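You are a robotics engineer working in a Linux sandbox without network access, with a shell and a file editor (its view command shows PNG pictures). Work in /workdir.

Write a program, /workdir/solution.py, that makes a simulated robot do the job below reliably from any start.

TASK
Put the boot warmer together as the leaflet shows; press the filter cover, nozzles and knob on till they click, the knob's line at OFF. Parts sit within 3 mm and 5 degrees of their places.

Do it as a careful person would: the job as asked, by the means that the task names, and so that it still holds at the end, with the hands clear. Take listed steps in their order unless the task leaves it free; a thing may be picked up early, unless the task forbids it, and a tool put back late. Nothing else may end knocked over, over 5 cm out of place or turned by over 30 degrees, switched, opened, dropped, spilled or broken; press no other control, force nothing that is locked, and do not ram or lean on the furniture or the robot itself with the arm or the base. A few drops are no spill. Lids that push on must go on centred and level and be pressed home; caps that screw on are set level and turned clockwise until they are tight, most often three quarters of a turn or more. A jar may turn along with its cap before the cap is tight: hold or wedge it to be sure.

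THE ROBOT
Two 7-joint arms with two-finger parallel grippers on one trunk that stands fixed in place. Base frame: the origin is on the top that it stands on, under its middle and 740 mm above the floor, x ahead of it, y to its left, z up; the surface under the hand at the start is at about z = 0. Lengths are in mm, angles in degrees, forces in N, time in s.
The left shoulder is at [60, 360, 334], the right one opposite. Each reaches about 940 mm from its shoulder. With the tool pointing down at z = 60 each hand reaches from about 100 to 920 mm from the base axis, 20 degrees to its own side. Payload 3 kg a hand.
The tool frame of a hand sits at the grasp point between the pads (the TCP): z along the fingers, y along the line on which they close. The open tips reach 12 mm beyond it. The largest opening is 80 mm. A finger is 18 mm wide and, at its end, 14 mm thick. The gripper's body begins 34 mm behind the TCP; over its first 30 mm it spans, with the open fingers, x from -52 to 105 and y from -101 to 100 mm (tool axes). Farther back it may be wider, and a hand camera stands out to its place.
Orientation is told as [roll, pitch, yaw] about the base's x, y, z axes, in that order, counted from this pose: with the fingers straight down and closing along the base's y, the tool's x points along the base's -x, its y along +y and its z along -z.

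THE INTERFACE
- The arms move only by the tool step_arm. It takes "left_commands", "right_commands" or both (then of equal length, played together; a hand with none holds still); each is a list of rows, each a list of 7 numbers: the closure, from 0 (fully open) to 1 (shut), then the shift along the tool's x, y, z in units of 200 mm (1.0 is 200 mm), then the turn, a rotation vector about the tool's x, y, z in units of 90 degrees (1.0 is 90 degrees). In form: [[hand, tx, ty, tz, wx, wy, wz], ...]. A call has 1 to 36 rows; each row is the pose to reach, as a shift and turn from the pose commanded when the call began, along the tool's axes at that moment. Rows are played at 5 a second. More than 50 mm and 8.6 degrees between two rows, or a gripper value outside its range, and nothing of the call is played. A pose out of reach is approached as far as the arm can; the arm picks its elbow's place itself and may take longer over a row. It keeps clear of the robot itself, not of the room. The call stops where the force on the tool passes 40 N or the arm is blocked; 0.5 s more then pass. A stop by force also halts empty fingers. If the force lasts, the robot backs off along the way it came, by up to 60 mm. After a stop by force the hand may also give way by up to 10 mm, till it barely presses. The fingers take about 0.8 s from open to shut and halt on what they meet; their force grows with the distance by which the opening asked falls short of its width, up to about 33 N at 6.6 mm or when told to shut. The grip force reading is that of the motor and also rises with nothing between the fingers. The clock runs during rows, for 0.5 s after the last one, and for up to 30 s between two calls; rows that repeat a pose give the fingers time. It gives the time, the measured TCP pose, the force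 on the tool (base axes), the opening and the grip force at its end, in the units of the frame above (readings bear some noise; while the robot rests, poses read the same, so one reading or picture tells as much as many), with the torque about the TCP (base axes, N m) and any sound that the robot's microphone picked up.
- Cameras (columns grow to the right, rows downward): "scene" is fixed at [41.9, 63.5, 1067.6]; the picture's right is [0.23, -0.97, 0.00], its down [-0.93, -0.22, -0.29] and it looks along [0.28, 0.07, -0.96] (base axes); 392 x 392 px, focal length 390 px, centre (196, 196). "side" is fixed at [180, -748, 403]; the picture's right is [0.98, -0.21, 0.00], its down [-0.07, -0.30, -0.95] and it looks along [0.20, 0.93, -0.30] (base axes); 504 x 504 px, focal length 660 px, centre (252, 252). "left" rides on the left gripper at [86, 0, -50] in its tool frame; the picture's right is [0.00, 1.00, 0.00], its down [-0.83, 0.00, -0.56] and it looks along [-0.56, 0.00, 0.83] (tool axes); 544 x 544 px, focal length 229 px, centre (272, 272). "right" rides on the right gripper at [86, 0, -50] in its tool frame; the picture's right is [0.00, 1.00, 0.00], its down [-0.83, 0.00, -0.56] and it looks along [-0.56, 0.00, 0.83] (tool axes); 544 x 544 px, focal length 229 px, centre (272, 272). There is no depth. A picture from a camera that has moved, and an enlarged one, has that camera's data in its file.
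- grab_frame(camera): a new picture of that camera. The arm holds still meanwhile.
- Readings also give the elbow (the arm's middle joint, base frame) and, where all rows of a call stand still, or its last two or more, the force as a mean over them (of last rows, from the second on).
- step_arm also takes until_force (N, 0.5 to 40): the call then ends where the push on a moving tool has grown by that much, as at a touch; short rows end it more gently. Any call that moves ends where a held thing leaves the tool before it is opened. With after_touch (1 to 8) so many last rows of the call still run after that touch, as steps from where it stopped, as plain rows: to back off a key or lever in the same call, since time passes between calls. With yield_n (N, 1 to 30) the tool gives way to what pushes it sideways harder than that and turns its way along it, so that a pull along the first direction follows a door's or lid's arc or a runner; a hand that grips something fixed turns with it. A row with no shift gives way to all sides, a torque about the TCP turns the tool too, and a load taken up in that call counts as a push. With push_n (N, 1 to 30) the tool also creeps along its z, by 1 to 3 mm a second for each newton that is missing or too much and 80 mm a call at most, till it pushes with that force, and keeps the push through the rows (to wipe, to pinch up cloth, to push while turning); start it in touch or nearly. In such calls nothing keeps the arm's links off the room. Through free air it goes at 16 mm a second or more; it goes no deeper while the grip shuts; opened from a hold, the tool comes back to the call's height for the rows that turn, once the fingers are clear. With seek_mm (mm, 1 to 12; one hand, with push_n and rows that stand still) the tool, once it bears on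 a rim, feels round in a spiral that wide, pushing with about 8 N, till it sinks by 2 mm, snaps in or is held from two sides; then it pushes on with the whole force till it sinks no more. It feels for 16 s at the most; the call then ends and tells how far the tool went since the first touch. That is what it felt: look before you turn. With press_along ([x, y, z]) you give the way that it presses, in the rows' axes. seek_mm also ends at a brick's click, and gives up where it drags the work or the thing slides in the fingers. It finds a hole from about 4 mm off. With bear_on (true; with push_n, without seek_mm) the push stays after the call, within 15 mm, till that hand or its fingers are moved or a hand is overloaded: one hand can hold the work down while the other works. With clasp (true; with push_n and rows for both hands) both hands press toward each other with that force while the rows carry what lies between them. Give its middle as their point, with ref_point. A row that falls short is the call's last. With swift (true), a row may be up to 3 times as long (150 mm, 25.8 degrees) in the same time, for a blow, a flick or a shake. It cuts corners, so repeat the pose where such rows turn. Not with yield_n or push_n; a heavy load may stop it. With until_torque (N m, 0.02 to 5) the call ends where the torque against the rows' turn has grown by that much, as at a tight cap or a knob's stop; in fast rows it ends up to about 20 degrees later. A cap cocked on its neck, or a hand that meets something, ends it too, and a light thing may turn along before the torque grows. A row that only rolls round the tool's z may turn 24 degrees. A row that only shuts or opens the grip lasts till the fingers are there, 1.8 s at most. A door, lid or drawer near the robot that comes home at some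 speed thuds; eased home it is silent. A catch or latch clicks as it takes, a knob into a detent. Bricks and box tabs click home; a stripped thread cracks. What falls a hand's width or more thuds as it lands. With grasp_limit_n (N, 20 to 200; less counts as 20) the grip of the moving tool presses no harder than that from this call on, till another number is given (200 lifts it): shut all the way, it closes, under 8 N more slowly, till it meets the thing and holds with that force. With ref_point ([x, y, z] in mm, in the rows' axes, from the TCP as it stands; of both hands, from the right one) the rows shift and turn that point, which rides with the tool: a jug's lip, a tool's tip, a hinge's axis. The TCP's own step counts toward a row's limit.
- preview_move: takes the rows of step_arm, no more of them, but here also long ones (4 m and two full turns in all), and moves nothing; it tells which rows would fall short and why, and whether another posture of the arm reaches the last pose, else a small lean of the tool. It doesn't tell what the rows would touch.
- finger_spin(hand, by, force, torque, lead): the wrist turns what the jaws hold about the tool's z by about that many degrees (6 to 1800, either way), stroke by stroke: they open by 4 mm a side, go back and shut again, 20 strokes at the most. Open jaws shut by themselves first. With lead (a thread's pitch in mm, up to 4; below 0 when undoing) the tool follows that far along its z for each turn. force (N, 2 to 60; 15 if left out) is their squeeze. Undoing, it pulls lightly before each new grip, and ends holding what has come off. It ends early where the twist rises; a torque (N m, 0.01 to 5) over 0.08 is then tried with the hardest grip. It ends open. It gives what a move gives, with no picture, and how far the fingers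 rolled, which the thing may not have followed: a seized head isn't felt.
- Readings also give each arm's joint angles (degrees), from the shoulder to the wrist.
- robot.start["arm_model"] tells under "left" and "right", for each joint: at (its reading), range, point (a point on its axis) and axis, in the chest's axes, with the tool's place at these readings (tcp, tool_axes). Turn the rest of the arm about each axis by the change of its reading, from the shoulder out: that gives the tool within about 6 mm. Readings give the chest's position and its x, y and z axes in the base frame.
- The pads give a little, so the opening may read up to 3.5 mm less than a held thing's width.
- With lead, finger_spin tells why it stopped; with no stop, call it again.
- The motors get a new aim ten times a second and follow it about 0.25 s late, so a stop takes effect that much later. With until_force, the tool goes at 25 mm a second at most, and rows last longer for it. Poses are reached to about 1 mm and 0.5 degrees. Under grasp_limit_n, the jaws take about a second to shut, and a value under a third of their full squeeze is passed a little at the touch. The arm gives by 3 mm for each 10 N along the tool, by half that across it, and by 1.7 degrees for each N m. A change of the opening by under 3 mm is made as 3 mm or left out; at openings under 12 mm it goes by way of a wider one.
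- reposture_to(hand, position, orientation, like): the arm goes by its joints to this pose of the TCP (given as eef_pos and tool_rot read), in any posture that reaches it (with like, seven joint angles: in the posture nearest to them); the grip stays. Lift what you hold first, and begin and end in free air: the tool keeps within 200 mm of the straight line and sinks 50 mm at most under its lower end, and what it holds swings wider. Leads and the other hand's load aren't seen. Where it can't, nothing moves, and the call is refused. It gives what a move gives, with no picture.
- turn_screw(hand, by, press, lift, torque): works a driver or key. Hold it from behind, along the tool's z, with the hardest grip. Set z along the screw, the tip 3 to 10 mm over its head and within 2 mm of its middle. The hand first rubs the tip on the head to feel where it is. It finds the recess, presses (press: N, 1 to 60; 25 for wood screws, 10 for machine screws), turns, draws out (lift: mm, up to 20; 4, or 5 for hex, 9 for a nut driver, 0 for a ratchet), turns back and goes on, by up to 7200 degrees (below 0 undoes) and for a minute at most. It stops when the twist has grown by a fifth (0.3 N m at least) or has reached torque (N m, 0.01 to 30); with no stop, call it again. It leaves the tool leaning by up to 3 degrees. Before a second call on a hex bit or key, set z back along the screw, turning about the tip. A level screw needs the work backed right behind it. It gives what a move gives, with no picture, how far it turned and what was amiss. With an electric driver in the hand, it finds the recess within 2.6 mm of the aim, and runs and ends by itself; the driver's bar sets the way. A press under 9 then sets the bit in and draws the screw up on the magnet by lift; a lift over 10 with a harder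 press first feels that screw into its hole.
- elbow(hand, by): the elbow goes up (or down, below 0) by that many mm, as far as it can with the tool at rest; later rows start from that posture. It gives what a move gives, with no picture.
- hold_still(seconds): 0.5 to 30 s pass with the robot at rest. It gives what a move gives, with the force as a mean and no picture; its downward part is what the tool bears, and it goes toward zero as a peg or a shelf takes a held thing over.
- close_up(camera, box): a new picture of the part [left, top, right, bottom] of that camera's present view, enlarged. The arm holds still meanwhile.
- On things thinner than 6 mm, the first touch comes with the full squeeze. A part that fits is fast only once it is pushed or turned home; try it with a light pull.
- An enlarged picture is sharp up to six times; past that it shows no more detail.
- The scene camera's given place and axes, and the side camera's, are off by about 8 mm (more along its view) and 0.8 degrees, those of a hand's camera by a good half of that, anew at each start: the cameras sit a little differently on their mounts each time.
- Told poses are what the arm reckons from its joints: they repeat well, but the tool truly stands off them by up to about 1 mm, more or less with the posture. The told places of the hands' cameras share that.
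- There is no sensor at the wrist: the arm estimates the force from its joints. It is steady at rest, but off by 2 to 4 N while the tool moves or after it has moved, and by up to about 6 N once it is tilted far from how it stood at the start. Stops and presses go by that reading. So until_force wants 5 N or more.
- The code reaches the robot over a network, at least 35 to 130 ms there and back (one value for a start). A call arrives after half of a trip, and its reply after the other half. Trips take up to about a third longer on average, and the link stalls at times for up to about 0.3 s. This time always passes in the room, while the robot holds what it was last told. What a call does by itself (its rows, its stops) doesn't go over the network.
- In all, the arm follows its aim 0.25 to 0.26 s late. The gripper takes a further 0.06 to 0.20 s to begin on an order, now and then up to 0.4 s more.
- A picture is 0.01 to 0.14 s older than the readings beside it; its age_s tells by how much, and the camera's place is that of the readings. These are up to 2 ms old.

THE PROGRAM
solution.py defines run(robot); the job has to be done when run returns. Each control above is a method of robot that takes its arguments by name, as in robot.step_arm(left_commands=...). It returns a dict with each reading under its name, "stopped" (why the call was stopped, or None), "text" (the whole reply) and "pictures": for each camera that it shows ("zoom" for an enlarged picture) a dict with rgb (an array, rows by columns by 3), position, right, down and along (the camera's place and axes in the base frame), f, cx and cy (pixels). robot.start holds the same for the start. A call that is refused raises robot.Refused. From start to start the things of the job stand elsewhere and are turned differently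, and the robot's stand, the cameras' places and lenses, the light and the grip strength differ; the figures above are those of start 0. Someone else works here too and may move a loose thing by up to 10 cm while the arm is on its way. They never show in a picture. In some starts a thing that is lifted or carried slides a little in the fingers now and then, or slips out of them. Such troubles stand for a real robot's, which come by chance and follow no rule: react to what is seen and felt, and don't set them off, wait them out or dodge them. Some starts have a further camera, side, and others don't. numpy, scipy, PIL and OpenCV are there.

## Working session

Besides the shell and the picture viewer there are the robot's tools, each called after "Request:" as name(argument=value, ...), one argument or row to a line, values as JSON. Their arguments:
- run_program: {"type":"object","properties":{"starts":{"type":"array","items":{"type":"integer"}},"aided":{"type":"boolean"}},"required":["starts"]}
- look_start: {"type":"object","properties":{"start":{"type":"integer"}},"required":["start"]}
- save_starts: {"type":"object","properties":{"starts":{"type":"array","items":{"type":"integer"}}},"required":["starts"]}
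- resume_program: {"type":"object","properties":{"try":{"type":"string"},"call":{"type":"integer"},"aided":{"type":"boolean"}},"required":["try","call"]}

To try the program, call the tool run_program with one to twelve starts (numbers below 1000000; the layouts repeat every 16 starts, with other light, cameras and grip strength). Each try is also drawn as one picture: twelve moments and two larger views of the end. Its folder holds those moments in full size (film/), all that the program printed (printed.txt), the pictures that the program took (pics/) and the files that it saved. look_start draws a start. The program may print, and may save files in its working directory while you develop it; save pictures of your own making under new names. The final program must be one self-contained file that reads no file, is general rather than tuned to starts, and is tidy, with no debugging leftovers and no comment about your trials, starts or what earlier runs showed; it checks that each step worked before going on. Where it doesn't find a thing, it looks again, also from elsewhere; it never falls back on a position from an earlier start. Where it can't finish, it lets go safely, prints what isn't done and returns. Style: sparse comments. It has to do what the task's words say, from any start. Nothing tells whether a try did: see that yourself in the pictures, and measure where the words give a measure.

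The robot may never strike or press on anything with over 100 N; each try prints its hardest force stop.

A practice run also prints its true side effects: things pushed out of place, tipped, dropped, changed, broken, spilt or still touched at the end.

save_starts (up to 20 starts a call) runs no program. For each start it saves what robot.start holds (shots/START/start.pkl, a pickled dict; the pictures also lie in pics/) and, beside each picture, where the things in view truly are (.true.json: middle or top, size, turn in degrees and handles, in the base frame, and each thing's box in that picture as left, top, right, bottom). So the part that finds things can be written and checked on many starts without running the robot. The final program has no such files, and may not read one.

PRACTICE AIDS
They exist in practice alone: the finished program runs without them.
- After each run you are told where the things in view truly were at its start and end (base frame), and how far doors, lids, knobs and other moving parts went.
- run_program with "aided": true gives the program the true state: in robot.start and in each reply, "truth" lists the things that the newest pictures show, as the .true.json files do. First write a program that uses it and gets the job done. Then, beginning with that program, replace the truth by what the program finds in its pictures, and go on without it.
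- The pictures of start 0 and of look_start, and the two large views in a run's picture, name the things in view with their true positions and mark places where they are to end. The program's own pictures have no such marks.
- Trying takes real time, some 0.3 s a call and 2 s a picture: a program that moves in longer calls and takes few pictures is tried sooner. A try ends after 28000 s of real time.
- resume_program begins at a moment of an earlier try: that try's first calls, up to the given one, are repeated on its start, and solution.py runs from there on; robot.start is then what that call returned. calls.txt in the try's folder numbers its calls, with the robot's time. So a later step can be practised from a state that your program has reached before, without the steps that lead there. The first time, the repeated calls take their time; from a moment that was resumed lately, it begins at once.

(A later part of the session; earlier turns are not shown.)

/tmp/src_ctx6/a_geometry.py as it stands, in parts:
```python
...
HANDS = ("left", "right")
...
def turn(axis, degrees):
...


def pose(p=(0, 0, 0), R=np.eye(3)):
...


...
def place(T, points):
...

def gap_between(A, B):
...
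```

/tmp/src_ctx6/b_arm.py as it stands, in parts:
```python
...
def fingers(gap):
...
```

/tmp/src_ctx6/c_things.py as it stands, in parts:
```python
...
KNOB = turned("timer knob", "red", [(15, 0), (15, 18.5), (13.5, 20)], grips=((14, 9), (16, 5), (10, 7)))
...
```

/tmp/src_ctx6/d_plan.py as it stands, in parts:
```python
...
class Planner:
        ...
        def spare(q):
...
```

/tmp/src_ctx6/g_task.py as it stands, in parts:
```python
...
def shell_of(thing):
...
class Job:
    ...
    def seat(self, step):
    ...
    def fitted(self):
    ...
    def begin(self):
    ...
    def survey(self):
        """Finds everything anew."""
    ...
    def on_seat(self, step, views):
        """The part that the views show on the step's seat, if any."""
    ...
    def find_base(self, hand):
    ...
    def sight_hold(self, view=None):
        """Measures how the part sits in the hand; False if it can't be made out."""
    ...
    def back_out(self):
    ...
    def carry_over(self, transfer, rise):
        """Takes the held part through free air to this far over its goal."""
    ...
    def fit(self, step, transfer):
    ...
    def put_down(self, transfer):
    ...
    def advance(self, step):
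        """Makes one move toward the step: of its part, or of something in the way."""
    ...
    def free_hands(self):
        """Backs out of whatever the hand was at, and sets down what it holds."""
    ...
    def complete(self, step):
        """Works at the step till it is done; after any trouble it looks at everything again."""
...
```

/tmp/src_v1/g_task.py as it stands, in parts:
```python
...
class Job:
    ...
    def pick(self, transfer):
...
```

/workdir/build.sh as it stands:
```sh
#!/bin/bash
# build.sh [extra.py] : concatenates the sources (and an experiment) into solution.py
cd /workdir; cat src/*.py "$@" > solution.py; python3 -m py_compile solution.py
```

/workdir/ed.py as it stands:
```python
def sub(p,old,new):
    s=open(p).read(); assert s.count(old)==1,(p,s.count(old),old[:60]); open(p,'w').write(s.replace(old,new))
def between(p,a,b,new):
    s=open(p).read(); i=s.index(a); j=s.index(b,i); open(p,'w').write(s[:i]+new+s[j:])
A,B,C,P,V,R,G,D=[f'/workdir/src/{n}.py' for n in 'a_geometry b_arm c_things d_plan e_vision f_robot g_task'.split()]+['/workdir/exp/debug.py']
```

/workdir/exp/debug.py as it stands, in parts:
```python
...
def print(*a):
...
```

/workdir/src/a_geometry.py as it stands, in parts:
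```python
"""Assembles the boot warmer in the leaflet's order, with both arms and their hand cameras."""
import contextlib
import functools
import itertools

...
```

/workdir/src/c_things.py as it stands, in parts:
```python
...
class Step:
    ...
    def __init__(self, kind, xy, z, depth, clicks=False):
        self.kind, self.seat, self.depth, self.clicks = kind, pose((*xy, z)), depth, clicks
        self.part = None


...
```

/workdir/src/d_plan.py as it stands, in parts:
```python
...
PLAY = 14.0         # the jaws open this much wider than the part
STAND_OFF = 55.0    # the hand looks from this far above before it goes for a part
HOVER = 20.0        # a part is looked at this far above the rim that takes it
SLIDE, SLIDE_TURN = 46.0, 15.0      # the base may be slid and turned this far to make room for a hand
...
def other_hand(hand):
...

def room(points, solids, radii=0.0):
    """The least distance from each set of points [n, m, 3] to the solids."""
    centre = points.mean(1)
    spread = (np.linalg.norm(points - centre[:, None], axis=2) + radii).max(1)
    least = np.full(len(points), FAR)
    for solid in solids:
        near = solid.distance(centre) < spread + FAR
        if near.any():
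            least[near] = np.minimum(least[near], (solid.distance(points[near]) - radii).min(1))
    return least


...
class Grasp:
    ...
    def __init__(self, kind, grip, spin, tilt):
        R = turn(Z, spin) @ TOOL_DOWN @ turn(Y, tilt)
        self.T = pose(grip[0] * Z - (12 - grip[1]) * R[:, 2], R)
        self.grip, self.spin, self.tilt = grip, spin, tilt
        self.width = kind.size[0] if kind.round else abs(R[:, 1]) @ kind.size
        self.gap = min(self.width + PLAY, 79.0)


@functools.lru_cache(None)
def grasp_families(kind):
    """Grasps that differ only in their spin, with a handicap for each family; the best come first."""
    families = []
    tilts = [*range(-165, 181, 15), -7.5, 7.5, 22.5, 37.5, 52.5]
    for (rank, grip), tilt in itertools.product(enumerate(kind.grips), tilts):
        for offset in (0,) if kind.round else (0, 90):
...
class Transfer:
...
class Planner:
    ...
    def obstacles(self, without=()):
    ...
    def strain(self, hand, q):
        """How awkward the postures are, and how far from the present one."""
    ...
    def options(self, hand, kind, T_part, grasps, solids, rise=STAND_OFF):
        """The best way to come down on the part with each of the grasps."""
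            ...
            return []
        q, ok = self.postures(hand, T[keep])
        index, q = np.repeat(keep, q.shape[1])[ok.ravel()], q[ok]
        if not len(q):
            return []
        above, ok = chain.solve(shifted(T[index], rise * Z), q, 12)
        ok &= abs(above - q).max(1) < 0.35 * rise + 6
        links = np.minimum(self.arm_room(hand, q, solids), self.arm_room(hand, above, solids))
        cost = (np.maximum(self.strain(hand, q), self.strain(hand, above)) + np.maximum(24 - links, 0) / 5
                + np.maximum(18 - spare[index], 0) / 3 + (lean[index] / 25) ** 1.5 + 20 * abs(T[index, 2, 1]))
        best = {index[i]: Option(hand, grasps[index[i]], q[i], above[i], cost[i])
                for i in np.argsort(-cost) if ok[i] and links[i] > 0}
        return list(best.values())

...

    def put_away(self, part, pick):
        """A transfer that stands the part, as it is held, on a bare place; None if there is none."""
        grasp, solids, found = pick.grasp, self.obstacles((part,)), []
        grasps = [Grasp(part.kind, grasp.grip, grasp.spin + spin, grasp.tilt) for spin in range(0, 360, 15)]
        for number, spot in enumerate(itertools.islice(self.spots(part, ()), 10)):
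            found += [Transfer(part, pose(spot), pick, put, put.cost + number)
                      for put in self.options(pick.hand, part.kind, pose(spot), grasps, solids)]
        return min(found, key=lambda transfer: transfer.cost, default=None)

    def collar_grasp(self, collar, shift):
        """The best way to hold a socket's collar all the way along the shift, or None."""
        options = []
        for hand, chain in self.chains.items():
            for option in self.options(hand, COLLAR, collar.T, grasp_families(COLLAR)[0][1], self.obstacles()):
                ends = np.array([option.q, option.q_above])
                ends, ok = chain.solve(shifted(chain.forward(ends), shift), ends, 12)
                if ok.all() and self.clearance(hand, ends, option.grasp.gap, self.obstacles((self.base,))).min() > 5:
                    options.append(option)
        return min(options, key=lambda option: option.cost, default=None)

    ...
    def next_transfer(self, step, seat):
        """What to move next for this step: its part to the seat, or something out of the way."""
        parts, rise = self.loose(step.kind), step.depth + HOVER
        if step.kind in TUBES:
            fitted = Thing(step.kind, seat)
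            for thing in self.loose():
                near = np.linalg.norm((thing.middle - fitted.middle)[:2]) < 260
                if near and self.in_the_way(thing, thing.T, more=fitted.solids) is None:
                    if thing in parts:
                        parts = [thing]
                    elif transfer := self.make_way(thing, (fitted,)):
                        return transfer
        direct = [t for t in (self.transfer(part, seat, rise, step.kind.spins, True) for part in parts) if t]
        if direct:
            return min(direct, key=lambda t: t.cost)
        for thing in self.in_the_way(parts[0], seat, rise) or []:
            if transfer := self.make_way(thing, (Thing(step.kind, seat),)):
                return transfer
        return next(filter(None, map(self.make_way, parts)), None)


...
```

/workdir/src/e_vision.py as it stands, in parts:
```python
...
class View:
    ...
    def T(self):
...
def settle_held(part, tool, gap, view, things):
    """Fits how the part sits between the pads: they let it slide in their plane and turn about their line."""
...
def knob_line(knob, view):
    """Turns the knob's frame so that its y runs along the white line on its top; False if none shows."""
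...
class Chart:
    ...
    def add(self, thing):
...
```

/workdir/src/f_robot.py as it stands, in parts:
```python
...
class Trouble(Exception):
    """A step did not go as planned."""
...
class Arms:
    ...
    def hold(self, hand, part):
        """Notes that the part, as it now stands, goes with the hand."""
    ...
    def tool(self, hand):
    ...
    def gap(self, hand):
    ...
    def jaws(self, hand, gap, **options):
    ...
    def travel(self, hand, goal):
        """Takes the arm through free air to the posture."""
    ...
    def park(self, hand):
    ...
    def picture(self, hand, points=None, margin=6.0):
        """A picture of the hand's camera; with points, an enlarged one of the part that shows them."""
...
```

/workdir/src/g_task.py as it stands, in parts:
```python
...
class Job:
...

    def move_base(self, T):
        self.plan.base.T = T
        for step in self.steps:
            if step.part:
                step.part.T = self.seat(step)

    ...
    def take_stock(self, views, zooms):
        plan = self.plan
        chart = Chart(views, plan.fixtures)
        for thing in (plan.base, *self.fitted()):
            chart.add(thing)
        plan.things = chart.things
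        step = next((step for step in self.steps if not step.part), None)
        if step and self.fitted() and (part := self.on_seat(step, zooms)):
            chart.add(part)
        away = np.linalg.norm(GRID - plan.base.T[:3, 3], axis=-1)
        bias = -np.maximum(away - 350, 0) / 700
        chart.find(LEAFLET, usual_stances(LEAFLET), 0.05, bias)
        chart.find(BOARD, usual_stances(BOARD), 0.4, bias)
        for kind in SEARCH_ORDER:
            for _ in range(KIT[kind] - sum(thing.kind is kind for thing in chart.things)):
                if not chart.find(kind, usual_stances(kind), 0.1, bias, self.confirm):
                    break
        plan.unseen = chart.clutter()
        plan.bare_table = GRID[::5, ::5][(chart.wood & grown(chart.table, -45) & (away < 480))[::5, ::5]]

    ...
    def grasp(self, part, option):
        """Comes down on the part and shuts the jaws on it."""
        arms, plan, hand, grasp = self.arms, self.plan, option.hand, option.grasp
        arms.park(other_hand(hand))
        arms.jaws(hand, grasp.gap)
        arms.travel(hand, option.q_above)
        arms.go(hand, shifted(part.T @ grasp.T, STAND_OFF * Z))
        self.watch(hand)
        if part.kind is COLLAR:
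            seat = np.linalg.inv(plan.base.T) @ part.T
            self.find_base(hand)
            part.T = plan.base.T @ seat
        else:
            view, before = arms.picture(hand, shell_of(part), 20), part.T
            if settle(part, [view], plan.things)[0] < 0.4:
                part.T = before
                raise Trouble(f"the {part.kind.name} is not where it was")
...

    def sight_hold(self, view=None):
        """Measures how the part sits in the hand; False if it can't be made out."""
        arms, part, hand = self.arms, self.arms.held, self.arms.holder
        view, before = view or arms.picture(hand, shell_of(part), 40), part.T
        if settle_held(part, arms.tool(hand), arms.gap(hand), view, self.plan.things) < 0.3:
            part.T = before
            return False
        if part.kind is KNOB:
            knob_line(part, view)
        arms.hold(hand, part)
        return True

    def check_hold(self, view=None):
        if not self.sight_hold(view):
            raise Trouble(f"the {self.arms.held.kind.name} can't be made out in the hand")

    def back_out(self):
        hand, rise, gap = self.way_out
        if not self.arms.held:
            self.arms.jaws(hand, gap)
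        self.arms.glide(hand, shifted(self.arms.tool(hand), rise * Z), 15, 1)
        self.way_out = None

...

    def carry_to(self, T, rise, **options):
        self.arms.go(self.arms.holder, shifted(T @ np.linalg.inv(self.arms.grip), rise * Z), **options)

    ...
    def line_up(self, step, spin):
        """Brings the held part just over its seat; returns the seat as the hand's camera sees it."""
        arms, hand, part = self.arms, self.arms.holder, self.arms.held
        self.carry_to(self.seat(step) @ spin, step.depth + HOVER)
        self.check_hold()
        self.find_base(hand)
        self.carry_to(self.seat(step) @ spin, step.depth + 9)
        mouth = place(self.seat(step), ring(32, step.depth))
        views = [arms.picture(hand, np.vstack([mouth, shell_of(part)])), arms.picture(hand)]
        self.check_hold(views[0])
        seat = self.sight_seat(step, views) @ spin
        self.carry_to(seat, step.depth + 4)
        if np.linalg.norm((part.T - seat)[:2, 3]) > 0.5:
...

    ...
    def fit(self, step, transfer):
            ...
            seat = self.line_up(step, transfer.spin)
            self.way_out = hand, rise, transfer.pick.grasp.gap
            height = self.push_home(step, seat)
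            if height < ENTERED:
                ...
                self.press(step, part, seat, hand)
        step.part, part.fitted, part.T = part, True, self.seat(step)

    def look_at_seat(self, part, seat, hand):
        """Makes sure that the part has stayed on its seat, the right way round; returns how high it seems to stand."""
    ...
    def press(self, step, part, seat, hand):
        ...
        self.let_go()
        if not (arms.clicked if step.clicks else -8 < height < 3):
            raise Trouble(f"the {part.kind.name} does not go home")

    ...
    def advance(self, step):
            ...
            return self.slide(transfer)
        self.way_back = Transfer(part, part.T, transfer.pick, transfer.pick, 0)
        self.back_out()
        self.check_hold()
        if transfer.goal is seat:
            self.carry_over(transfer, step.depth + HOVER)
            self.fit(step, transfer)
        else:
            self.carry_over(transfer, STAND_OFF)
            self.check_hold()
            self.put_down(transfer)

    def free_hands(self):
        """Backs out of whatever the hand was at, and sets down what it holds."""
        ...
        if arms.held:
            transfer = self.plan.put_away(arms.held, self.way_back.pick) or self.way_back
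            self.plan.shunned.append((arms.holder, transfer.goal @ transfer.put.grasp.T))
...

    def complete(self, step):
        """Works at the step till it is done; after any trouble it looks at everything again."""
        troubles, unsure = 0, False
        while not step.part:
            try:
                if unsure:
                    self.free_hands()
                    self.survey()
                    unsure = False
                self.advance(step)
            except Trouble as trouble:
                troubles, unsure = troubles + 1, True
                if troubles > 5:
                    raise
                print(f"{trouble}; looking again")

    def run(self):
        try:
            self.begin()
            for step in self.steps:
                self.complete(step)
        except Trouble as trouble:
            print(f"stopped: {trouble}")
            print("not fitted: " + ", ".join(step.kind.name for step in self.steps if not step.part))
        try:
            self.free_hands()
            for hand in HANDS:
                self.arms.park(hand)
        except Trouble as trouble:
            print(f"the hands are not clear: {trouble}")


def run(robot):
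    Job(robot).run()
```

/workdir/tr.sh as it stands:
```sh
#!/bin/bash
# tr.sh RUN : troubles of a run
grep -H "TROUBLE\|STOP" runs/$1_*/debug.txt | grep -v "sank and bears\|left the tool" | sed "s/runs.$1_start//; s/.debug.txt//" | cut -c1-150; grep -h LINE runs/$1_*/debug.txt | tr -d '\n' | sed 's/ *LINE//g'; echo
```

```bash
cd /workdir && export OMP_NUM_THREADS=1 && python3 - <<'E'
from ed import *
sub(A,'import contextlib\n','import contextlib\nimport copy\n')
sub(P,'HOVER = 20.0 ','HOVER = 28.0 ')
sub(P,'''        self.gap = min(self.width + PLAY, 79.0)

''','''        self.gap = min(self.width + PLAY, 79.0)

    def as_held(self, grip, spin):
        """This grasp as it has turned out, spun on round the part's axis."""
        grasp = copy.copy(self)
        grasp.T, grasp.spin = pose(R=turn(Z, spin)) @ np.linalg.inv(grip), self.spin + spin
        return grasp

''')
sub(P,'''        cost = (np.maximum(self.strain(hand, q), self.strain(hand, above)) + np.maximum(24 - links, 0) / 5
                + np.maximum(18 - spare[index], 0) / 3 + (lean[index] / 25) ** 1.5 + 20 * abs(T[index, 2, 1]))
''','''        lever = np.linalg.norm((T[index, :3, 3] - place(T_part, kind.middle))[:, :2], axis=1)
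        cost = (np.maximum(self.strain(hand, q), self.strain(hand, above)) + np.maximum(24 - links, 0) / 5
                + np.maximum(18 - spare[index], 0) / 3 + (lean[index] / 25) ** 1.5 + 20 * abs(T[index, 2, 1])
                + np.maximum(lever - 25, 0) / 2.5)
''')
between(P,'    def put_away(','    def collar_grasp','''    def onward(self, part, pick, grip, goal, rise, spins):
        """The cheapest way to bring the part to the goal as it now sits in the hand, or None."""
        grasps = [pick.grasp.as_held(grip, spin) for spin in range(0, 360, 360 // spins)]
        puts = self.options(pick.hand, part.kind, goal, grasps, self.obstacles((part,)), rise)
        return cheapest(Transfer(part, goal, pick, put, put.cost) for put in puts)

    def put_away(self, part, pick, grip):
        """A transfer that stands the held part on a bare place, or None."""
        spots = itertools.islice(self.spots(part, ()), 20)
        found = filter(None, (self.onward(part, pick, grip, pose(spot), STAND_OFF, 24) for spot in spots))
        return cheapest(itertools.islice(found, 3))

''')
sub(P,'''        return min(options, key=lambda option: option.cost, default=None)''','''        return cheapest(options)''')
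sub(P,'''        direct = [t for t in (self.transfer(part, seat, rise, step.kind.spins, True) for part in parts) if t]
        if direct:
            return min(direct, key=lambda t: t.cost)
''','''        if direct := cheapest(self.transfer(part, seat, rise, step.kind.spins, True) for part in parts):
            return direct
''')
sub(P,'''def room(points''','''def cheapest(choices):
    return min(filter(None, choices), key=lambda choice: choice.cost, default=None)


def room(points''')

sub(G,'''        step = next((step for step in self.steps if not step.part), None)
        if step and self.fitted() and (part := self.on_seat(step, zooms)):
            chart.add(part)
''','''        step = next((step for step in self.steps if not step.part), None)
        if step and step.tried and (part := self.on_seat(step, zooms)):
            chart.add(part)
            if not step.clicks and (part.T - self.seat(step))[2, 3] < 2.5:
                self.tick_off(step, part)
''')
sub(G,'''    def move_base(self, T):''','''    def tick_off(self, step, part):
        step.part, part.fitted, part.T = part, True, self.seat(step)

    def move_base(self, T):''')
sub(G,'''        step.part, part.fitted, part.T = part, True, self.seat(step)

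    def look_at_seat''','''        self.tick_off(step, part)

    def look_at_seat''')
sub(C,'''        self.part = None
''','''        self.tried, self.part = False, None
''')
sub(G,'''        arms.park(other_hand(hand))
        arms.jaws(hand, grasp.gap)
        arms.travel(hand, option.q_above)
''','''        arms.park(other_hand(hand))
        arms.jaws(hand, grasp.gap)
        plan.shunned.append((hand, part.T @ grasp.T))
        arms.travel(hand, option.q_above)
        plan.shunned.pop()
''')
between(G,'    def sight_hold(','    def back_out','''    def sight_hold(self, view=None):
        """Measures how the part sits in the hand; False if that stays doubtful."""
        arms, part, hand = self.arms, self.arms.held, self.arms.holder
        view, before = view or arms.picture(hand, shell_of(part), 40), part.T
        share = settle_held(part, arms.tool(hand), arms.gap(hand), view, self.plan.things)
        if share < 0.3:
            part.T = before
        elif part.kind is KNOB:
            knob_line(part, view)
        arms.hold(hand, part)
        return share > 0.5

    def check_hold(self, view=None):
        if not self.sight_hold(view):
            raise Trouble(f"the {self.arms.held.kind.name} can't be made out in the hand")

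''')
sub(G,'''    def carry_to(self, T''','''    def bring(self, transfer, rise, spins):
        """Carries the part over its goal, with a new plan whenever it has swung round in the fingers."""
        arms, part = self.arms, transfer.part
        for leg in range(4):
            if gap_between(transfer.put.grasp.T @ arms.grip, transfer.spin)[1] > 7:
                transfer = self.plan.onward(part, transfer.pick, arms.grip, transfer.goal, rise, spins)
                if not transfer:
                    break
            elif leg:
                return transfer
            self.carry_over(transfer, rise)
            self.check_hold()
        raise Trouble(f"the {part.kind.name} has swung round in the fingers")

    def carry_to(self, T''')
sub(G,'''        self.carry_to(self.seat(step) @ spin, step.depth + HOVER)
        self.check_hold()
        self.find_base(hand)
''','''        self.carry_to(self.seat(step) @ spin, step.depth + HOVER - 8)
        self.find_base(hand)
''')
sub(G,'''            self.way_out = hand, rise, transfer.pick.grasp.gap
            height = self''','''            self.way_out, step.tried = (hand, rise, transfer.pick.grasp.gap), True
            height = self''')
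sub(G,'else -8 < height < 3)','else height < 3)')
between(G,'''        self.way_back = Transfer(''','''    def free_hands''','''        self.way_back = Transfer(part, part.T, transfer.pick, transfer.pick, 0)
        self.back_out()
        sure = self.sight_hold()
        if part.upright and (not sure or gap_between(np.linalg.inv(arms.grip), transfer.pick.grasp.T)[0] > 10):
            self.put_down(self.way_back)
        elif transfer.goal is seat:
            self.fit(step, self.bring(transfer, step.depth + HOVER, step.kind.spins))
        else:
            self.put_down(self.bring(transfer, STAND_OFF, 24))

''')
sub(G,'self.plan.put_away(arms.held, self.way_back.pick) or','self.plan.put_away(arms.held, self.way_back.pick, arms.grip) or')
between(G,'    def complete(','def run(robot)','''    def complete(self, step):
        """Works at the step till it is done; after any trouble it looks at everything again."""
        troubles, unsure = 0, False
        for _ in range(30):
            try:
                if unsure:
                    self.free_hands()
                    self.survey()
                else:
                    self.advance(step)
                unsure = False
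            except Trouble as trouble:
                troubles, unsure = troubles + 1, True
                if troubles > 6:
                    raise
                print(f"{trouble}; looking again")
            if step.part:
                return
        raise Trouble(f"the {step.kind.name} can't be brought to its place")

    def withdraw(self):
        for _ in range(3):
            try:
                self.free_hands()
                for hand in HANDS:
                    self.arms.park(hand)
                return
            except Trouble as trouble:
                print(f"the hands are not clear yet: {trouble}")

    def run(self):
        try:
            self.begin()
            for step in self.steps:
                self.complete(step)
        except Trouble as trouble:
            print(f"stopped: {trouble}")
            print("not fitted: " + ", ".join(step.kind.name for step in self.steps if not step.part))
        self.withdraw()


''')
E
./build.sh exp/debug.py
(python3 t_plan.py 0 1 2 3 4 5 6 7 > /tmp/a0 & python3 t_plan.py 8 9 10 11 12 13 14 15 > /tmp/a1; wait); cat /tmp/a0 /tmp/a1
```

```text
== 0: filt r0 c13 | cove r0 c6 | cart r0 c11 | cart r0 c14 | knob l15 c16 | tube l0 c3 | tube l45 c9 | tube r0 c2 | tube l0 c2 | nozz l0 c3 | nozz l0 c3 | nozz r0 c6 | nozz r0 c5 |  44
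== 1: filt l15 c9 | cove l15 c7 | cart r0 c11 | tube ASIDE[272. 324.][140. 115.] r15 c5 | tube ASIDE[205. 487.][580. 455.] l45 c11 | tube ASIDE[379. 412.][ 260. -285.] l15 c4 | cart l52.5 c35 | knob l0 c8 | tube l0 c1 | tube r15 c6 | tube l0 c4 | tube l0 c1 | nozz l0 c3 | nozz r0 c4 | nozz r0 c3 | nozz r0 c8 |  61
== 2: filt r30 c12 | cove r0 c8 | cart l30 c16 | tube ASIDE[277. 420.][140. 155.] r-15 c7 | cart l45 c16 | knob l0 c8 | tube l0 c2 | tube ASIDE[184. 357.][180. 535.] l52.5 c26 | tube r15 c5 | tube l15 c7 | tube l30 c9 | nozz l0 c3 | nozz l0 c3 | nozz r0 c4 | nozz l15 c7 |  61
== 3: filt r15 c11 | cove r0 c7 | cart r0 c10 | tube ASIDE[342. 489.][580. 452.] l15 c4 | cart l60 c23 | knob l0 c13 | tube r0 c3 | tube l60 c19 | tube l0 c3 | tube r0 c6 | nozz r0 c3 | nozz r0 c3 | nozz l0 c4 | nozz l0 c5 |  41
== 4: filt r0 c14 | cove r0 c5 | cart l30 c14 | tube ASIDE[352. 582.][ 140. -107.] l0 c2 | cart l30 c14 | knob r0 c10 | tube l0 c2 | tube l60 c18 | tube r0 c10 | tube r30 c9 | nozz r0 c3 | nozz l0 c4 | nozz r0 c7 | nozz r-15 c7 |  75
== 5: cart ASIDE[483. 369.][ 400. -149.] l0 c13 | SLIDE [ 45.4 -12.2] [39. 10.] r c6 True | filt ASIDE[186. 305.][180.  -9.] r-30 c23 | filt r0 c8 | cove r0 c6 | cart r0 c5 | cart l45 c20 | knob r0 c8 | tube l30 c9 | tube l60 c20 | tube l0 c2 | tube r-15 c7 | nozz r0 c3 | nozz r0 c3 | nozz r0 c3 | nozz l0 c4 |  58
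== 6: filt l30 c15 | cove r-15 c13 | cart l30 c13 | cart l30 c16 | knob r0 c6 | tube l0 c1 | tube l45 c12 | tube l15 c3 | tube l0 c2 | nozz r0 c4 | nozz r0 c3 | nozz l15 c10 | nozz l30 c10 |  57
== 7: filt r0 c9 | cove l0 c6 | cart r15 c18 | cart r15 c20 | knob ASIDE[68. 57.][140. 115.] r37.5 c20 | knob r0 c7 | tube r0 c1 | tube ASIDE[329. 459.][ 480. -265.] r90 c25 | tube r0 c1 | tube l0 c4 | tube r45 c15 | nozz l0 c4 | nozz r0 c5 | nozz l15 c7 | nozz r15 c8 |  66
== 8: filt r15 c11 | cove r0 c4 | cart l0 c10 | tube ASIDE[233. 189.][ 560. -236.] r0 c2 | cart r-15 c20 | knob l0 c6 | tube l0 c2 | tube r0 c3 | tube l30 c7 | tube r-15 c7 | nozz r0 c3 | nozz l0 c4 | nozz l0 c3 | nozz r0 c8 |  46
== 9: SLIDE [ 51.2 -13.7] [43. 12.] l c7 True | filt r30 c18 | cove r-15 c13 | cart l0 c8 | cart l-15 c14 | knob r0 c7 | tube l0 c1 | tube l45 c10 | tube l30 c7 | tube l75 c23 | nozz r0 c4 | nozz r0 c5 | nozz r-15 c8 | nozz l30 c11 |  63
== 10: tube ASIDE[478. 373.][580. 655.] l0 c2 | SLIDE [ 51.2 -13.7] [43. 12.] l c7 True | filt ASIDE[207. 335.][260.  15.] l45 c22 | filt r0 c7 | cove r0 c5 | cart l45 c22 | tube ASIDE[162. 541.][200. -85.] l30 c9 | tube ASIDE[206. 617.][580. -85.] l15 c5 | cart l52.5 c25 | knob r0 c8 | tube l0 c2 | tube l60 c19 | tube r0 c2 | tube l0 c2 | nozz l0 c3 | nozz r0 c4 | nozz r-15 c10 | nozz l30 c9 |  96
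== 11: tube ASIDE[485. 182.][ 580. -129.] r0 c1 | SLIDE [ 51.2 -13.7] [44. 11.] r c5 True | filt r-15 c13 | cove r0 c5 | cart r0 c10 | tube ASIDE[329. 491.][140. 131.] l30 c7 | cart l30 c14 | knob l0 c7 | tube l0 c1 | tube r15 c5 | tube l0 c3 | tube l15 c10 | nozz l0 c3 | nozz l0 c3 | nozz l0 c4 | nozz l15 c6 |  50
== 12: filt r30 c15 | cove l0 c7 | cart r-15 c16 | cart l45 c22 | knob l0 c6 | tube r0 c2 | tube r-15 c8 | tube l0 c4 | tube l45 c15 | nozz l0 c3 | nozz l0 c4 | nozz r0 c6 | nozz r0 c4 |  48
== 13: filt r15 c11 | cove l0 c7 | cart l22.5 c24 | SLIDE [ 43.4 -30.4] [39. 13.] l c5 True | tube ASIDE[192. 251.][ 520. -225.] r0 c3 | cart ASIDE[203. 347.][160.  75.] r-30 c20 | cart r0 c7 | knob l0 c6 | tube l0 c1 | tube r0 c1 | tube l15 c4 | tube r90 c33 | nozz l0 c4 | nozz l0 c3 | nozz r0 c4 | nozz r-15 c14 |  42
== 14: filt r0 c7 | cove r0 c5 | cart r0 c6 | cart r15 c13 | knob r0 c7 | tube l0 c1 | tube r-15 c8 | tube l30 c6 | tube r45 c15 | nozz r0 c3 | nozz l0 c4 | nozz l0 c3 | nozz r0 c7 |  39
== 15: filt r0 c15 | cove r0 c5 | cart r0 c12 | cart l-15 c20 | knob l0 c5 | tube r0 c2 | tube r-15 c7 | tube l0 c4 | tube l30 c9 | nozz l0 c3 | nozz l0 c3 | nozz l0 c3 | nozz r0 c4 |  36
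```

Request:
run_program(
  starts=[39,41,42,43,45,47,53,54],
)

```text
start 39: the program ran to its end; ended at 908 s after 656 calls; force stops 0; side effects: none; picture: runs/035_start39/film.png
truly, at the start (base frame, mm): warmer base middle [359.0, 115.0, 43.0], turned -90.0 degrees; long tube middle [325.0, 379.0, 32.0], turned -93.0 degrees; long tube middle [481.0, 47.0, 80.0], turned 112.0 degrees; short tube middle [155.0, 254.0, 50.0], turned 163.0 degrees; short tube middle [503.0, 448.0, 50.0], turned 48.0 degrees; charcoal cartridge middle [251.0, 422.0, 21.0], turned 68.0 degrees; charcoal cartridge middle [481.0, 205.0, 21.0], turned 110.0 degrees; air filter middle [206.0, 148.0, 12.0], turned -108.0 degrees; nozzle middle [278.0, -92.0, 21.0], turned -99.0 degrees; nozzle middle [152.0, -147.0, 21.0], turned -163.0 degrees; nozzle middle [466.0, -98.0, 21.0], turned -20.0 degrees; nozzle middle [352.0, -188.0, 21.0], turned -170.0 degrees; filter cover middle [144.0, 12.0, 14.0], turned -115.0 degrees; timer knob middle [68.0, 57.0, 10.0], turned 73.0 degrees; peg board middle [378.0, 380.0, 18.0], turned -90.0 degrees; leaflet middle [621.0, 125.0, 133.0], turned -90.0 degrees
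truly, at the end (base frame, mm): warmer base middle [398.0, 90.0, 43.0], turned -80.0 degrees; long tube middle [430.0, 141.0, 142.0], turned 103.0 degrees; long tube middle [414.0, 230.0, 142.0], turned 118.0 degrees; short tube middle [461.0, -36.0, 112.0], turned 128.0 degrees; short tube middle [445.0, 53.0, 112.0], turned -2.0 degrees; charcoal cartridge middle [369.0, 13.0, 83.0], turned -80.0 degrees; charcoal cartridge middle [345.0, 154.0, 83.0], turned 100.0 degrees; air filter middle [357.0, 82.0, 74.0], turned -89.0 degrees; nozzle middle [430.0, 141.0, 229.0], turned -105.0 degrees; nozzle middle [445.0, 53.0, 169.0], turned -138.0 degrees; nozzle middle [414.0, 230.0, 229.0], turned 93.0 degrees; nozzle middle [461.0, -36.0, 169.0], turned -160.0 degrees; filter cover middle [357.0, 83.0, 76.0], turned -75.0 degrees; timer knob middle [380.0, -47.0, 73.0], turned -81.0 degrees

start 41: the program ran to its end; ended at 775 s after 536 calls; force stops 0; side effects: none; picture: runs/035_start41/film.png
truly, at the start (base frame, mm): warmer base middle [359.0, 315.0, 43.0], turned -90.0 degrees; long tube middle [475.0, 510.0, 80.0], turned -103.0 degrees; long tube middle [188.0, 483.0, 80.0], turned 74.0 degrees; short tube middle [156.0, 591.0, 50.0], turned 18.0 degrees; short tube middle [225.0, 541.0, 16.0], turned 89.0 degrees; charcoal cartridge middle [596.0, 628.0, 21.0], turned 167.0 degrees; charcoal cartridge middle [489.0, 675.0, 21.0], turned -24.0 degrees; air filter middle [217.0, 393.0, 12.0], turned -170.0 degrees; nozzle middle [367.0, 86.0, 21.0], turned -14.0 degrees; nozzle middle [416.0, -23.0, 21.0], turned -176.0 degrees; nozzle middle [459.0, 98.0, 21.0], turned -124.0 degrees; nozzle middle [531.0, 66.0, 21.0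], turned -168.0 degrees; filter cover middle [184.0, 258.0, 14.0], turned -123.0 degrees; timer knob middle [157.0, 140.0, 10.0], turned -108.0 degrees; leaflet middle [619.0, 340.0, 133.0], turned -89.0 degrees; small gear middle [358.0, -123.0, 10.0], turned -79.0 degrees
truly, at the end (base frame, mm): warmer base middle [394.0, 308.0, 43.0], turned -100.0 degrees; long tube middle [457.0, 434.0, 142.0], turned -113.0 degrees; long tube middle [441.0, 345.0, 142.0], turned 5.0 degrees; short tube middle [426.0, 256.0, 112.0], turned -83.0 degrees; short tube middle [410.0, 167.0, 112.0], turned 134.0 degrees; charcoal cartridge middle [340.0, 244.0, 83.0], turned 80.0 degrees; charcoal cartridge middle [366.0, 385.0, 83.0], turned 80.0 degrees; air filter middle [353.0, 314.0, 74.0], turned -160.0 degrees; nozzle middle [441.0, 345.0, 229.0], turned -25.0 degrees; nozzle middle [410.0, 167.0, 169.0], turned 174.0 degrees; nozzle middle [457.0, 434.0, 229.0], turned -14.0 degrees; nozzle middle [426.0, 256.0, 169.0], turned -134.0 degrees; filter cover middle [353.0, 315.0, 76.0], turned -177.0 degrees; timer knob middle [330.0, 185.0, 73.0], turned -99.0 degrees

start 42: the program ran to its end; ended at 973 s after 655 calls; force stops 0; side effects: none; picture: runs/035_start42/film.png
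truly, at the start (base frame, mm): warmer base middle [359.0, 315.0, 43.0], turned -90.0 degrees; long tube middle [125.0, 469.0, 80.0], turned 172.0 degrees; long tube middle [162.0, 541.0, 80.0], turned -1.0 degrees; short tube middle [478.0, 373.0, 50.0], turned -28.0 degrees; short tube middle [206.0, 617.0, 50.0], turned 170.0 degrees; charcoal cartridge middle [181.0, 478.0, 21.0], turned -155.0 degrees; charcoal cartridge middle [120.0, 228.0, 21.0], turned 101.0 degrees; air filter middle [207.0, 335.0, 12.0], turned -46.0 degrees; nozzle middle [382.0, 83.0, 21.0], turned 113.0 degrees; nozzle middle [350.0, -22.0, 21.0], turned -51.0 degrees; nozzle middle [455.0, 89.0, 21.0], turned 85.0 degrees; nozzle middle [471.0, 16.0, 21.0], turned -153.0 degrees; filter cover middle [214.0, 171.0, 14.0], turned -130.0 degrees; timer knob middle [186.0, 72.0, 10.0], turned 157.0 degrees; leaflet middle [620.0, 325.0, 133.0], turned -89.0 degrees; large gear middle [408.0, -197.0, 23.0], turned -76.0 degrees
truly, at the end (base frame, mm): warmer base middle [400.0, 309.0, 43.0], turned -100.0 degrees; long tube middle [448.0, 347.0, 142.0], turned 58.0 degrees; long tube middle [463.0, 435.0, 142.0], turned -147.0 degrees; short tube middle [417.0, 169.0, 112.0], turned -68.0 degrees; short tube middle [433.0, 258.0, 112.0], turned 74.0 degrees; charcoal cartridge middle [347.0, 245.0, 83.0], turned 80.0 degrees; charcoal cartridge middle [371.0, 387.0, 83.0], turned -99.0 degrees; air filter middle [360.0, 316.0, 74.0], turned -93.0 degrees; nozzle middle [448.0, 347.0, 229.0], turned 147.0 degrees; nozzle middle [417.0, 169.0, 169.0], turned -16.0 degrees; nozzle middle [463.0, 435.0, 229.0], turned -165.0 degrees; nozzle middle [433.0, 258.0, 169.0], turned -151.0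 degrees; filter cover middle [359.0, 316.0, 76.0], turned -80.0 degrees; timer knob middle [337.0, 186.0, 73.0], turned -101.0 degrees

start 43: the program ran to its end; ended at 623 s after 461 calls; force stops 0; side effects: none; picture: runs/035_start43/film.png
truly, at the start (base frame, mm): warmer base middle [352.0, 211.0, 43.0], turned -93.0 degrees; long tube middle [329.0, 491.0, 96.0], turned 27.0 degrees; long tube middle [485.0, 182.0, 80.0], turned -80.0 degrees; short tube middle [480.0, 502.0, 50.0], turned -105.0 degrees; short tube middle [485.0, 380.0, 50.0], turned 43.0 degrees; charcoal cartridge middle [268.0, 474.0, 21.0], turned -135.0 degrees; charcoal cartridge middle [96.0, 193.0, 21.0], turned 119.0 degrees; air filter middle [208.0, 295.0, 12.0], turned -62.0 degrees; nozzle middle [303.0, -55.0, 21.0], turned -62.0 degrees; nozzle middle [285.0, -163.0, 21.0], turned 87.0 degrees; nozzle middle [431.0, -51.0, 21.0], turned -125.0 degrees; nozzle middle [429.0, -187.0, 21.0], turned -124.0 degrees; filter cover middle [168.0, 108.0, 14.0], turned 46.0 degrees; timer knob middle [212.0, -104.0, 10.0], turned -107.0 degrees; leaflet middle [617.0, 215.0, 133.0], turned -90.0 degrees; peg board middle [378.0, 480.0, 18.0], turned -90.0 degrees
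truly, at the end (base frame, mm): warmer base middle [398.0, 204.0, 43.0], turned -105.0 degrees; long tube middle [449.0, 238.0, 142.0], turned -34.0 degrees; long tube middle [472.0, 324.0, 142.0], turned -49.0 degrees; short tube middle [426.0, 150.0, 112.0], turned -105.0 degrees; short tube middle [403.0, 64.0, 112.0], turned -32.0 degrees; charcoal cartridge middle [340.0, 146.0, 83.0], turned -105.0 degrees; charcoal cartridge middle [377.0, 284.0, 83.0], turned 75.0 degrees; air filter middle [358.0, 215.0, 74.0], turned -98.0 degrees; nozzle middle [403.0, 64.0, 169.0], turned -47.0 degrees; nozzle middle [426.0, 150.0, 169.0], turned 102.0 degrees; nozzle middle [472.0, 324.0, 229.0], turned -80.0 degrees; nozzle middle [449.0, 238.0, 229.0], turned -35.0 degrees; filter cover middle [358.0, 215.0, 76.0], turned 15.0 degrees; timer knob middle [324.0, 87.0, 73.0], turned -103.0 degrees

start 45: the program ran to its end; ended at 800 s after 546 calls; force stops 0; side effects: none; picture: runs/035_start45/film.png
truly, at the start (base frame, mm): warmer base middle [360.0, 115.0, 43.0], turned -90.0 degrees; long tube middle [192.0, 251.0, 80.0], turned 106.0 degrees; long tube middle [456.0, 414.0, 80.0], turned 145.0 degrees; short tube middle [245.0, 295.0, 16.0], turned 118.0 degrees; short tube middle [353.0, 478.0, 50.0], turned 97.0 degrees; charcoal cartridge middle [468.0, 317.0, 21.0], turned 82.0 degrees; charcoal cartridge middle [203.0, 347.0, 21.0], turned 152.0 degrees; air filter middle [218.0, 106.0, 12.0], turned 35.0 degrees; nozzle middle [221.0, -81.0, 21.0], turned 36.0 degrees; nozzle middle [283.0, -217.0, 21.0], turned 26.0 degrees; nozzle middle [409.0, -110.0, 21.0], turned -58.0 degrees; nozzle middle [375.0, -191.0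, 21.0], turned -116.0 degrees; filter cover middle [181.0, -5.0, 14.0], turned -89.0 degrees; timer knob middle [139.0, -78.0, 10.0], turned -66.0 degrees; peg board middle [375.0, 359.0, 18.0], turned -89.0 degrees; leaflet middle [620.0, 114.0, 133.0], turned -89.0 degrees
truly, at the end (base frame, mm): warmer base middle [391.0, 92.0, 43.0], turned -99.0 degrees; long tube middle [438.0, 130.0, 142.0], turned 66.0 degrees; long tube middle [451.0, 219.0, 142.0], turned 31.0 degrees; short tube middle [411.0, -48.0, 112.0], turned -35.0 degrees; short tube middle [424.0, 41.0, 112.0], turned 28.0 degrees; charcoal cartridge middle [360.0, 169.0, 83.0], turned 81.0 degrees; charcoal cartridge middle [339.0, 27.0, 83.0], turned -99.0 degrees; air filter middle [349.0, 98.0, 74.0], turned 20.0 degrees; nozzle middle [424.0, 41.0, 169.0], turned 88.0 degrees; nozzle middle [411.0, -48.0, 169.0], turned 47.0 degrees; nozzle middle [451.0, 219.0, 229.0], turned 39.0 degrees; nozzle middle [438.0, 130.0, 229.0], turned -96.0 degrees; filter cover middle [350.0, 98.0, 76.0], turned -112.0 degrees; timer knob middle [330.0, -32.0, 73.0], turned -96.0 degrees

start 47: the program ran to its end; ended at 679 s after 499 calls; force stops 0; side effects: none; picture: runs/035_start47/film.png
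truly, at the start (base frame, mm): warmer base middle [371.0, 132.0, 43.0], turned -86.0 degrees; long tube middle [217.0, 370.0, 80.0], turned -118.0 degrees; long tube middle [205.0, 134.0, 80.0], turned -79.0 degrees; short tube middle [480.0, 458.0, 50.0], turned 123.0 degrees; short tube middle [226.0, 485.0, 50.0], turned 10.0 degrees; charcoal cartridge middle [568.0, 340.0, 21.0], turned 23.0 degrees; charcoal cartridge middle [164.0, 63.0, 21.0], turned -95.0 degrees; air filter middle [116.0, 146.0, 12.0], turned 53.0 degrees; nozzle middle [292.0, -145.0, 21.0], turned 120.0 degrees; nozzle middle [294.0, -254.0, 21.0], turned -170.0 degrees; nozzle middle [412.0, -113.0, 21.0], turned 127.0 degrees; nozzle middle [436.0, -230.0, 21.0], turned -55.0 degrees; filter cover middle [219.0, -17.0, 14.0], turned -125.0 degrees; timer knob middle [137.0, -70.0, 10.0], turned 172.0 degrees; peg board middle [378.0, 380.0, 18.0], turned -90.0 degrees; leaflet middle [610.0, 77.0, 133.0], turned -91.0 degrees
truly, at the end (base frame, mm): warmer base middle [371.0, 132.0, 43.0], turned -86.0 degrees; long tube middle [408.0, 180.0, 142.0], turned -143.0 degrees; long tube middle [402.0, 270.0, 142.0], turned -120.0 degrees; short tube middle [415.0, 90.0, 112.0], turned 67.0 degrees; short tube middle [422.0, 0.0, 112.0], turned -61.0 degrees; charcoal cartridge middle [335.0, 57.0, 83.0], turned -86.0 degrees; charcoal cartridge middle [325.0, 201.0, 83.0], turned -86.0 degrees; air filter middle [329.0, 130.0, 74.0], turned 21.0 degrees; nozzle middle [422.0, 0.0, 169.0], turned 124.0 degrees; nozzle middle [415.0, 90.0, 169.0], turned -136.0 degrees; nozzle middle [402.0, 270.0, 229.0], turned 130.0 degrees; nozzle middle [408.0, 180.0, 229.0], turned -20.0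 degrees; filter cover middle [330.0, 129.0, 76.0], turned -151.0 degrees; timer knob middle [340.0, -3.0, 73.0], turned -87.0 degrees

start 53: the program ran to its end; ended at 766 s after 523 calls; force stops 0; side effects: none; picture: runs/035_start53/film.png
truly, at the start (base frame, mm): warmer base middle [363.0, 231.0, 43.0], turned -92.0 degrees; long tube middle [209.0, 497.0, 80.0], turned 28.0 degrees; long tube middle [178.0, 373.0, 80.0], turned 12.0 degrees; short tube middle [481.0, 566.0, 50.0], turned -176.0 degrees; short tube middle [273.0, 434.0, 50.0], turned 2.0 degrees; charcoal cartridge middle [483.0, 369.0, 21.0], turned 112.0 degrees; charcoal cartridge middle [272.0, 536.0, 21.0], turned 16.0 degrees; air filter middle [186.0, 305.0, 12.0], turned 95.0 degrees; nozzle middle [271.0, 11.0, 21.0], turned 176.0 degrees; nozzle middle [244.0, -97.0, 21.0], turned -112.0 degrees; nozzle middle [370.0, -49.0, 21.0], turned -51.0 degrees; nozzle middle [461.0, -63.0, 21.0], turned 44.0 degrees; filter cover middle [151.0, 157.0, 14.0], turned -126.0 degrees; timer knob middle [218.0, 81.0, 10.0], turned -111.0 degrees; leaflet middle [617.0, -515.0, 133.0], turned -90.0 degrees; peg board middle [378.0, 480.0, 18.0], turned -90.0 degrees
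truly, at the end (base frame, mm): warmer base middle [400.0, 210.0, 43.0], turned -100.0 degrees; long tube middle [464.0, 335.0, 142.0], turned -12.0 degrees; long tube middle [448.0, 247.0, 142.0], turned -43.0 degrees; short tube middle [432.0, 158.0, 112.0], turned 174.0 degrees; short tube middle [416.0, 70.0, 112.0], turned -69.0 degrees; charcoal cartridge middle [372.0, 287.0, 83.0], turned 79.0 degrees; charcoal cartridge middle [346.0, 146.0, 83.0], turned -100.0 degrees; air filter middle [359.0, 218.0, 74.0], turned 106.0 degrees; nozzle middle [464.0, 335.0, 229.0], turned -89.0 degrees; nozzle middle [432.0, 158.0, 169.0], turned -108.0 degrees; nozzle middle [448.0, 247.0, 229.0], turned -1.0 degrees; nozzle middle [416.0, 70.0, 169.0], turned 79.0 degrees; filter cover middle [359.0, 217.0, 76.0], turned -152.0 degrees; timer knob middle [335.0, 87.0, 73.0], turned -102.0 degrees

start 54: the program ran to its end; ended at 782 s after 551 calls; force stops 0; side effects: none; picture: runs/035_start54/film.png
truly, at the start (base frame, mm): warmer base middle [350.0, 396.0, 43.0], turned -88.0 degrees; long tube middle [485.0, 451.0, 80.0], turned -66.0 degrees; long tube middle [199.0, 416.0, 80.0], turned -144.0 degrees; short tube middle [441.0, 763.0, 50.0], turned 175.0 degrees; short tube middle [407.0, 647.0, 50.0], turned 13.0 degrees; charcoal cartridge middle [212.0, 700.0, 21.0], turned 80.0 degrees; charcoal cartridge middle [197.0, 592.0, 21.0], turned 24.0 degrees; air filter middle [103.0, 577.0, 12.0], turned -1.0 degrees; nozzle middle [226.0, 182.0, 21.0], turned -117.0 degrees; nozzle middle [339.0, 53.0, 21.0], turned 51.0 degrees; nozzle middle [376.0, 175.0, 21.0], turned -95.0 degrees; nozzle middle [536.0, 108.0, 21.0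], turned 42.0 degrees; filter cover middle [125.0, 220.0, 14.0], turned 85.0 degrees; timer knob middle [207.0, 83.0, 10.0], turned 178.0 degrees; large gear middle [408.0, -97.0, 23.0], turned -76.0 degrees; small gear middle [358.0, -23.0, 10.0], turned -79.0 degrees
truly, at the end (base frame, mm): warmer base middle [350.0, 396.0, 43.0], turned -88.0 degrees; long tube middle [386.0, 532.0, 142.0], turned -49.0 degrees; long tube middle [389.0, 443.0, 142.0], turned -172.0 degrees; short tube middle [392.0, 353.0, 112.0], turned 87.0 degrees; short tube middle [396.0, 263.0, 112.0], turned -77.0 degrees; charcoal cartridge middle [307.0, 466.0, 83.0], turned 92.0 degrees; charcoal cartridge middle [311.0, 323.0, 83.0], turned -88.0 degrees; air filter middle [308.0, 394.0, 74.0], turned -97.0 degrees; nozzle middle [392.0, 353.0, 169.0], turned -145.0 degrees; nozzle middle [389.0, 443.0, 229.0], turned 144.0 degrees; nozzle middle [386.0, 532.0, 229.0], turned -3.0 degrees; nozzle middle [396.0, 263.0, 169.0], turned 56.0 degrees; filter cover middle [309.0, 395.0, 76.0], turned 72.0 degrees; timer knob middle [314.0, 263.0, 73.0], turned -86.0 degrees
```

```bash
cd /workdir; ./tr.sh 035; grep -c "HEARD snap" runs/035*/debug.txt; grep -h "HEARD" runs/035*/debug.txt | sed 's/.*HEARD//' | cut -c1-30 | awk '{print $1,$2}' | sort | uniq -c; sed -n '/== #3[0-9][0-9] long tube long tube .32/,+45p' runs/035_start39/debug.txt | sed 's/  */ /g' | cut -c1-150;  grep "==" runs/035_start39/debug.txt | cut -c1-140
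```

```text
39:TROUBLE #140 the charcoal cartridge has slipped out of the hand
39:TROUBLE #355 the long tube has slipped out of the hand
42:TROUBLE #405 the short tube has slipped out of the hand
43:TROUBLE #182 reposture_to was refused: it found no way there; nothing moved
47:TROUBLE #420 the nozzle seems to have been moved
54:TROUBLE #324 the short tube has slipped out of the hand
 0.6 1.7 0.5 1.7 2.4 1.5 1.5
runs/035_start39/debug.txt:6
runs/035_start41/debug.txt:6
runs/035_start42/debug.txt:6
runs/035_start43/debug.txt:6
runs/035_start45/debug.txt:6
runs/035_start47/debug.txt:6
runs/035_start53/debug.txt:6
runs/035_start54/debug.txt:6
     47 snap 
      1 snap [-0.2,
== #67 air filter air filter [205.5 148.2  12. ] FIT right tilt 0 z 28 cost 9 3 s
== #96 filter cover filter cover [143.   12.2  14. ] FIT left tilt 0 z 21 cost 6 2 s
== #125 charcoal cartridge charcoal cartridge [480.3 205.4  21. ] FIT right tilt 15 z 35 cost 17 3 s
== #207 charcoal cartridge charcoal cartridge [482.  202.7  21. ] FIT left tilt 15 z 35 cost 18 3 s
== #233 charcoal cartridge charcoal cartridge [250.3 420.9  21. ] FIT left tilt 45 z 42 cost 21 2 s
== #259 timer knob timer knob [67.5 56.8 10. ] ASIDE [140. 100.   0.] left tilt 37.5 z 22 cost 19 6 s
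== #277 timer knob timer knob [140.2  99.9  10. ] FIT right tilt 0 z 17 cost 7 3 s
== #315 long tube long tube [480.7  47.5  80. ] ASIDE [ 520. -240.    0.] right tilt 0 z 144 cost 1 4 s
== #332 long tube socket [399.7 -19.6  73. ] ASIDE [465.4 -37.2  60. ] right tilt 0 z 17 cost 5 3 s
== #345 long tube long tube [ 520.6 -240.3   80. ] FIT right tilt 0 z 144 cost 1 1 s
== #417 long tube long tube [ 520.3 -242.4   80. ] FIT left tilt 0 z 144 cost 2 1 s
== #446 long tube long tube [324.5 378.5  32. ] FIT left tilt 75 z 142 cost 35 1 s
== #483 short tube short tube [501.7 449.4  50. ] FIT left tilt 0 z 84 cost 4 5 s
== #512 short tube short tube [153.6 254.5  50. ] FIT right tilt 45 z 83 cost 15 6 s
== #542 nozzle nozzle [ 351.2 -187.5   21. ] FIT left tilt 0 z 26 cost 4 3 s
== #572 nozzle nozzle [ 150.8 -147.1   21. ] FIT left tilt 0 z 26 cost 3 3 s
== #596 nozzle nozzle [277.5 -91.6  21. ] FIT left tilt 0 z 26 cost 5 3 s
== #622 nozzle nozzle [465.  -97.6  21. ] FIT left tilt 52.5 z 24 cost 22 1 s
```

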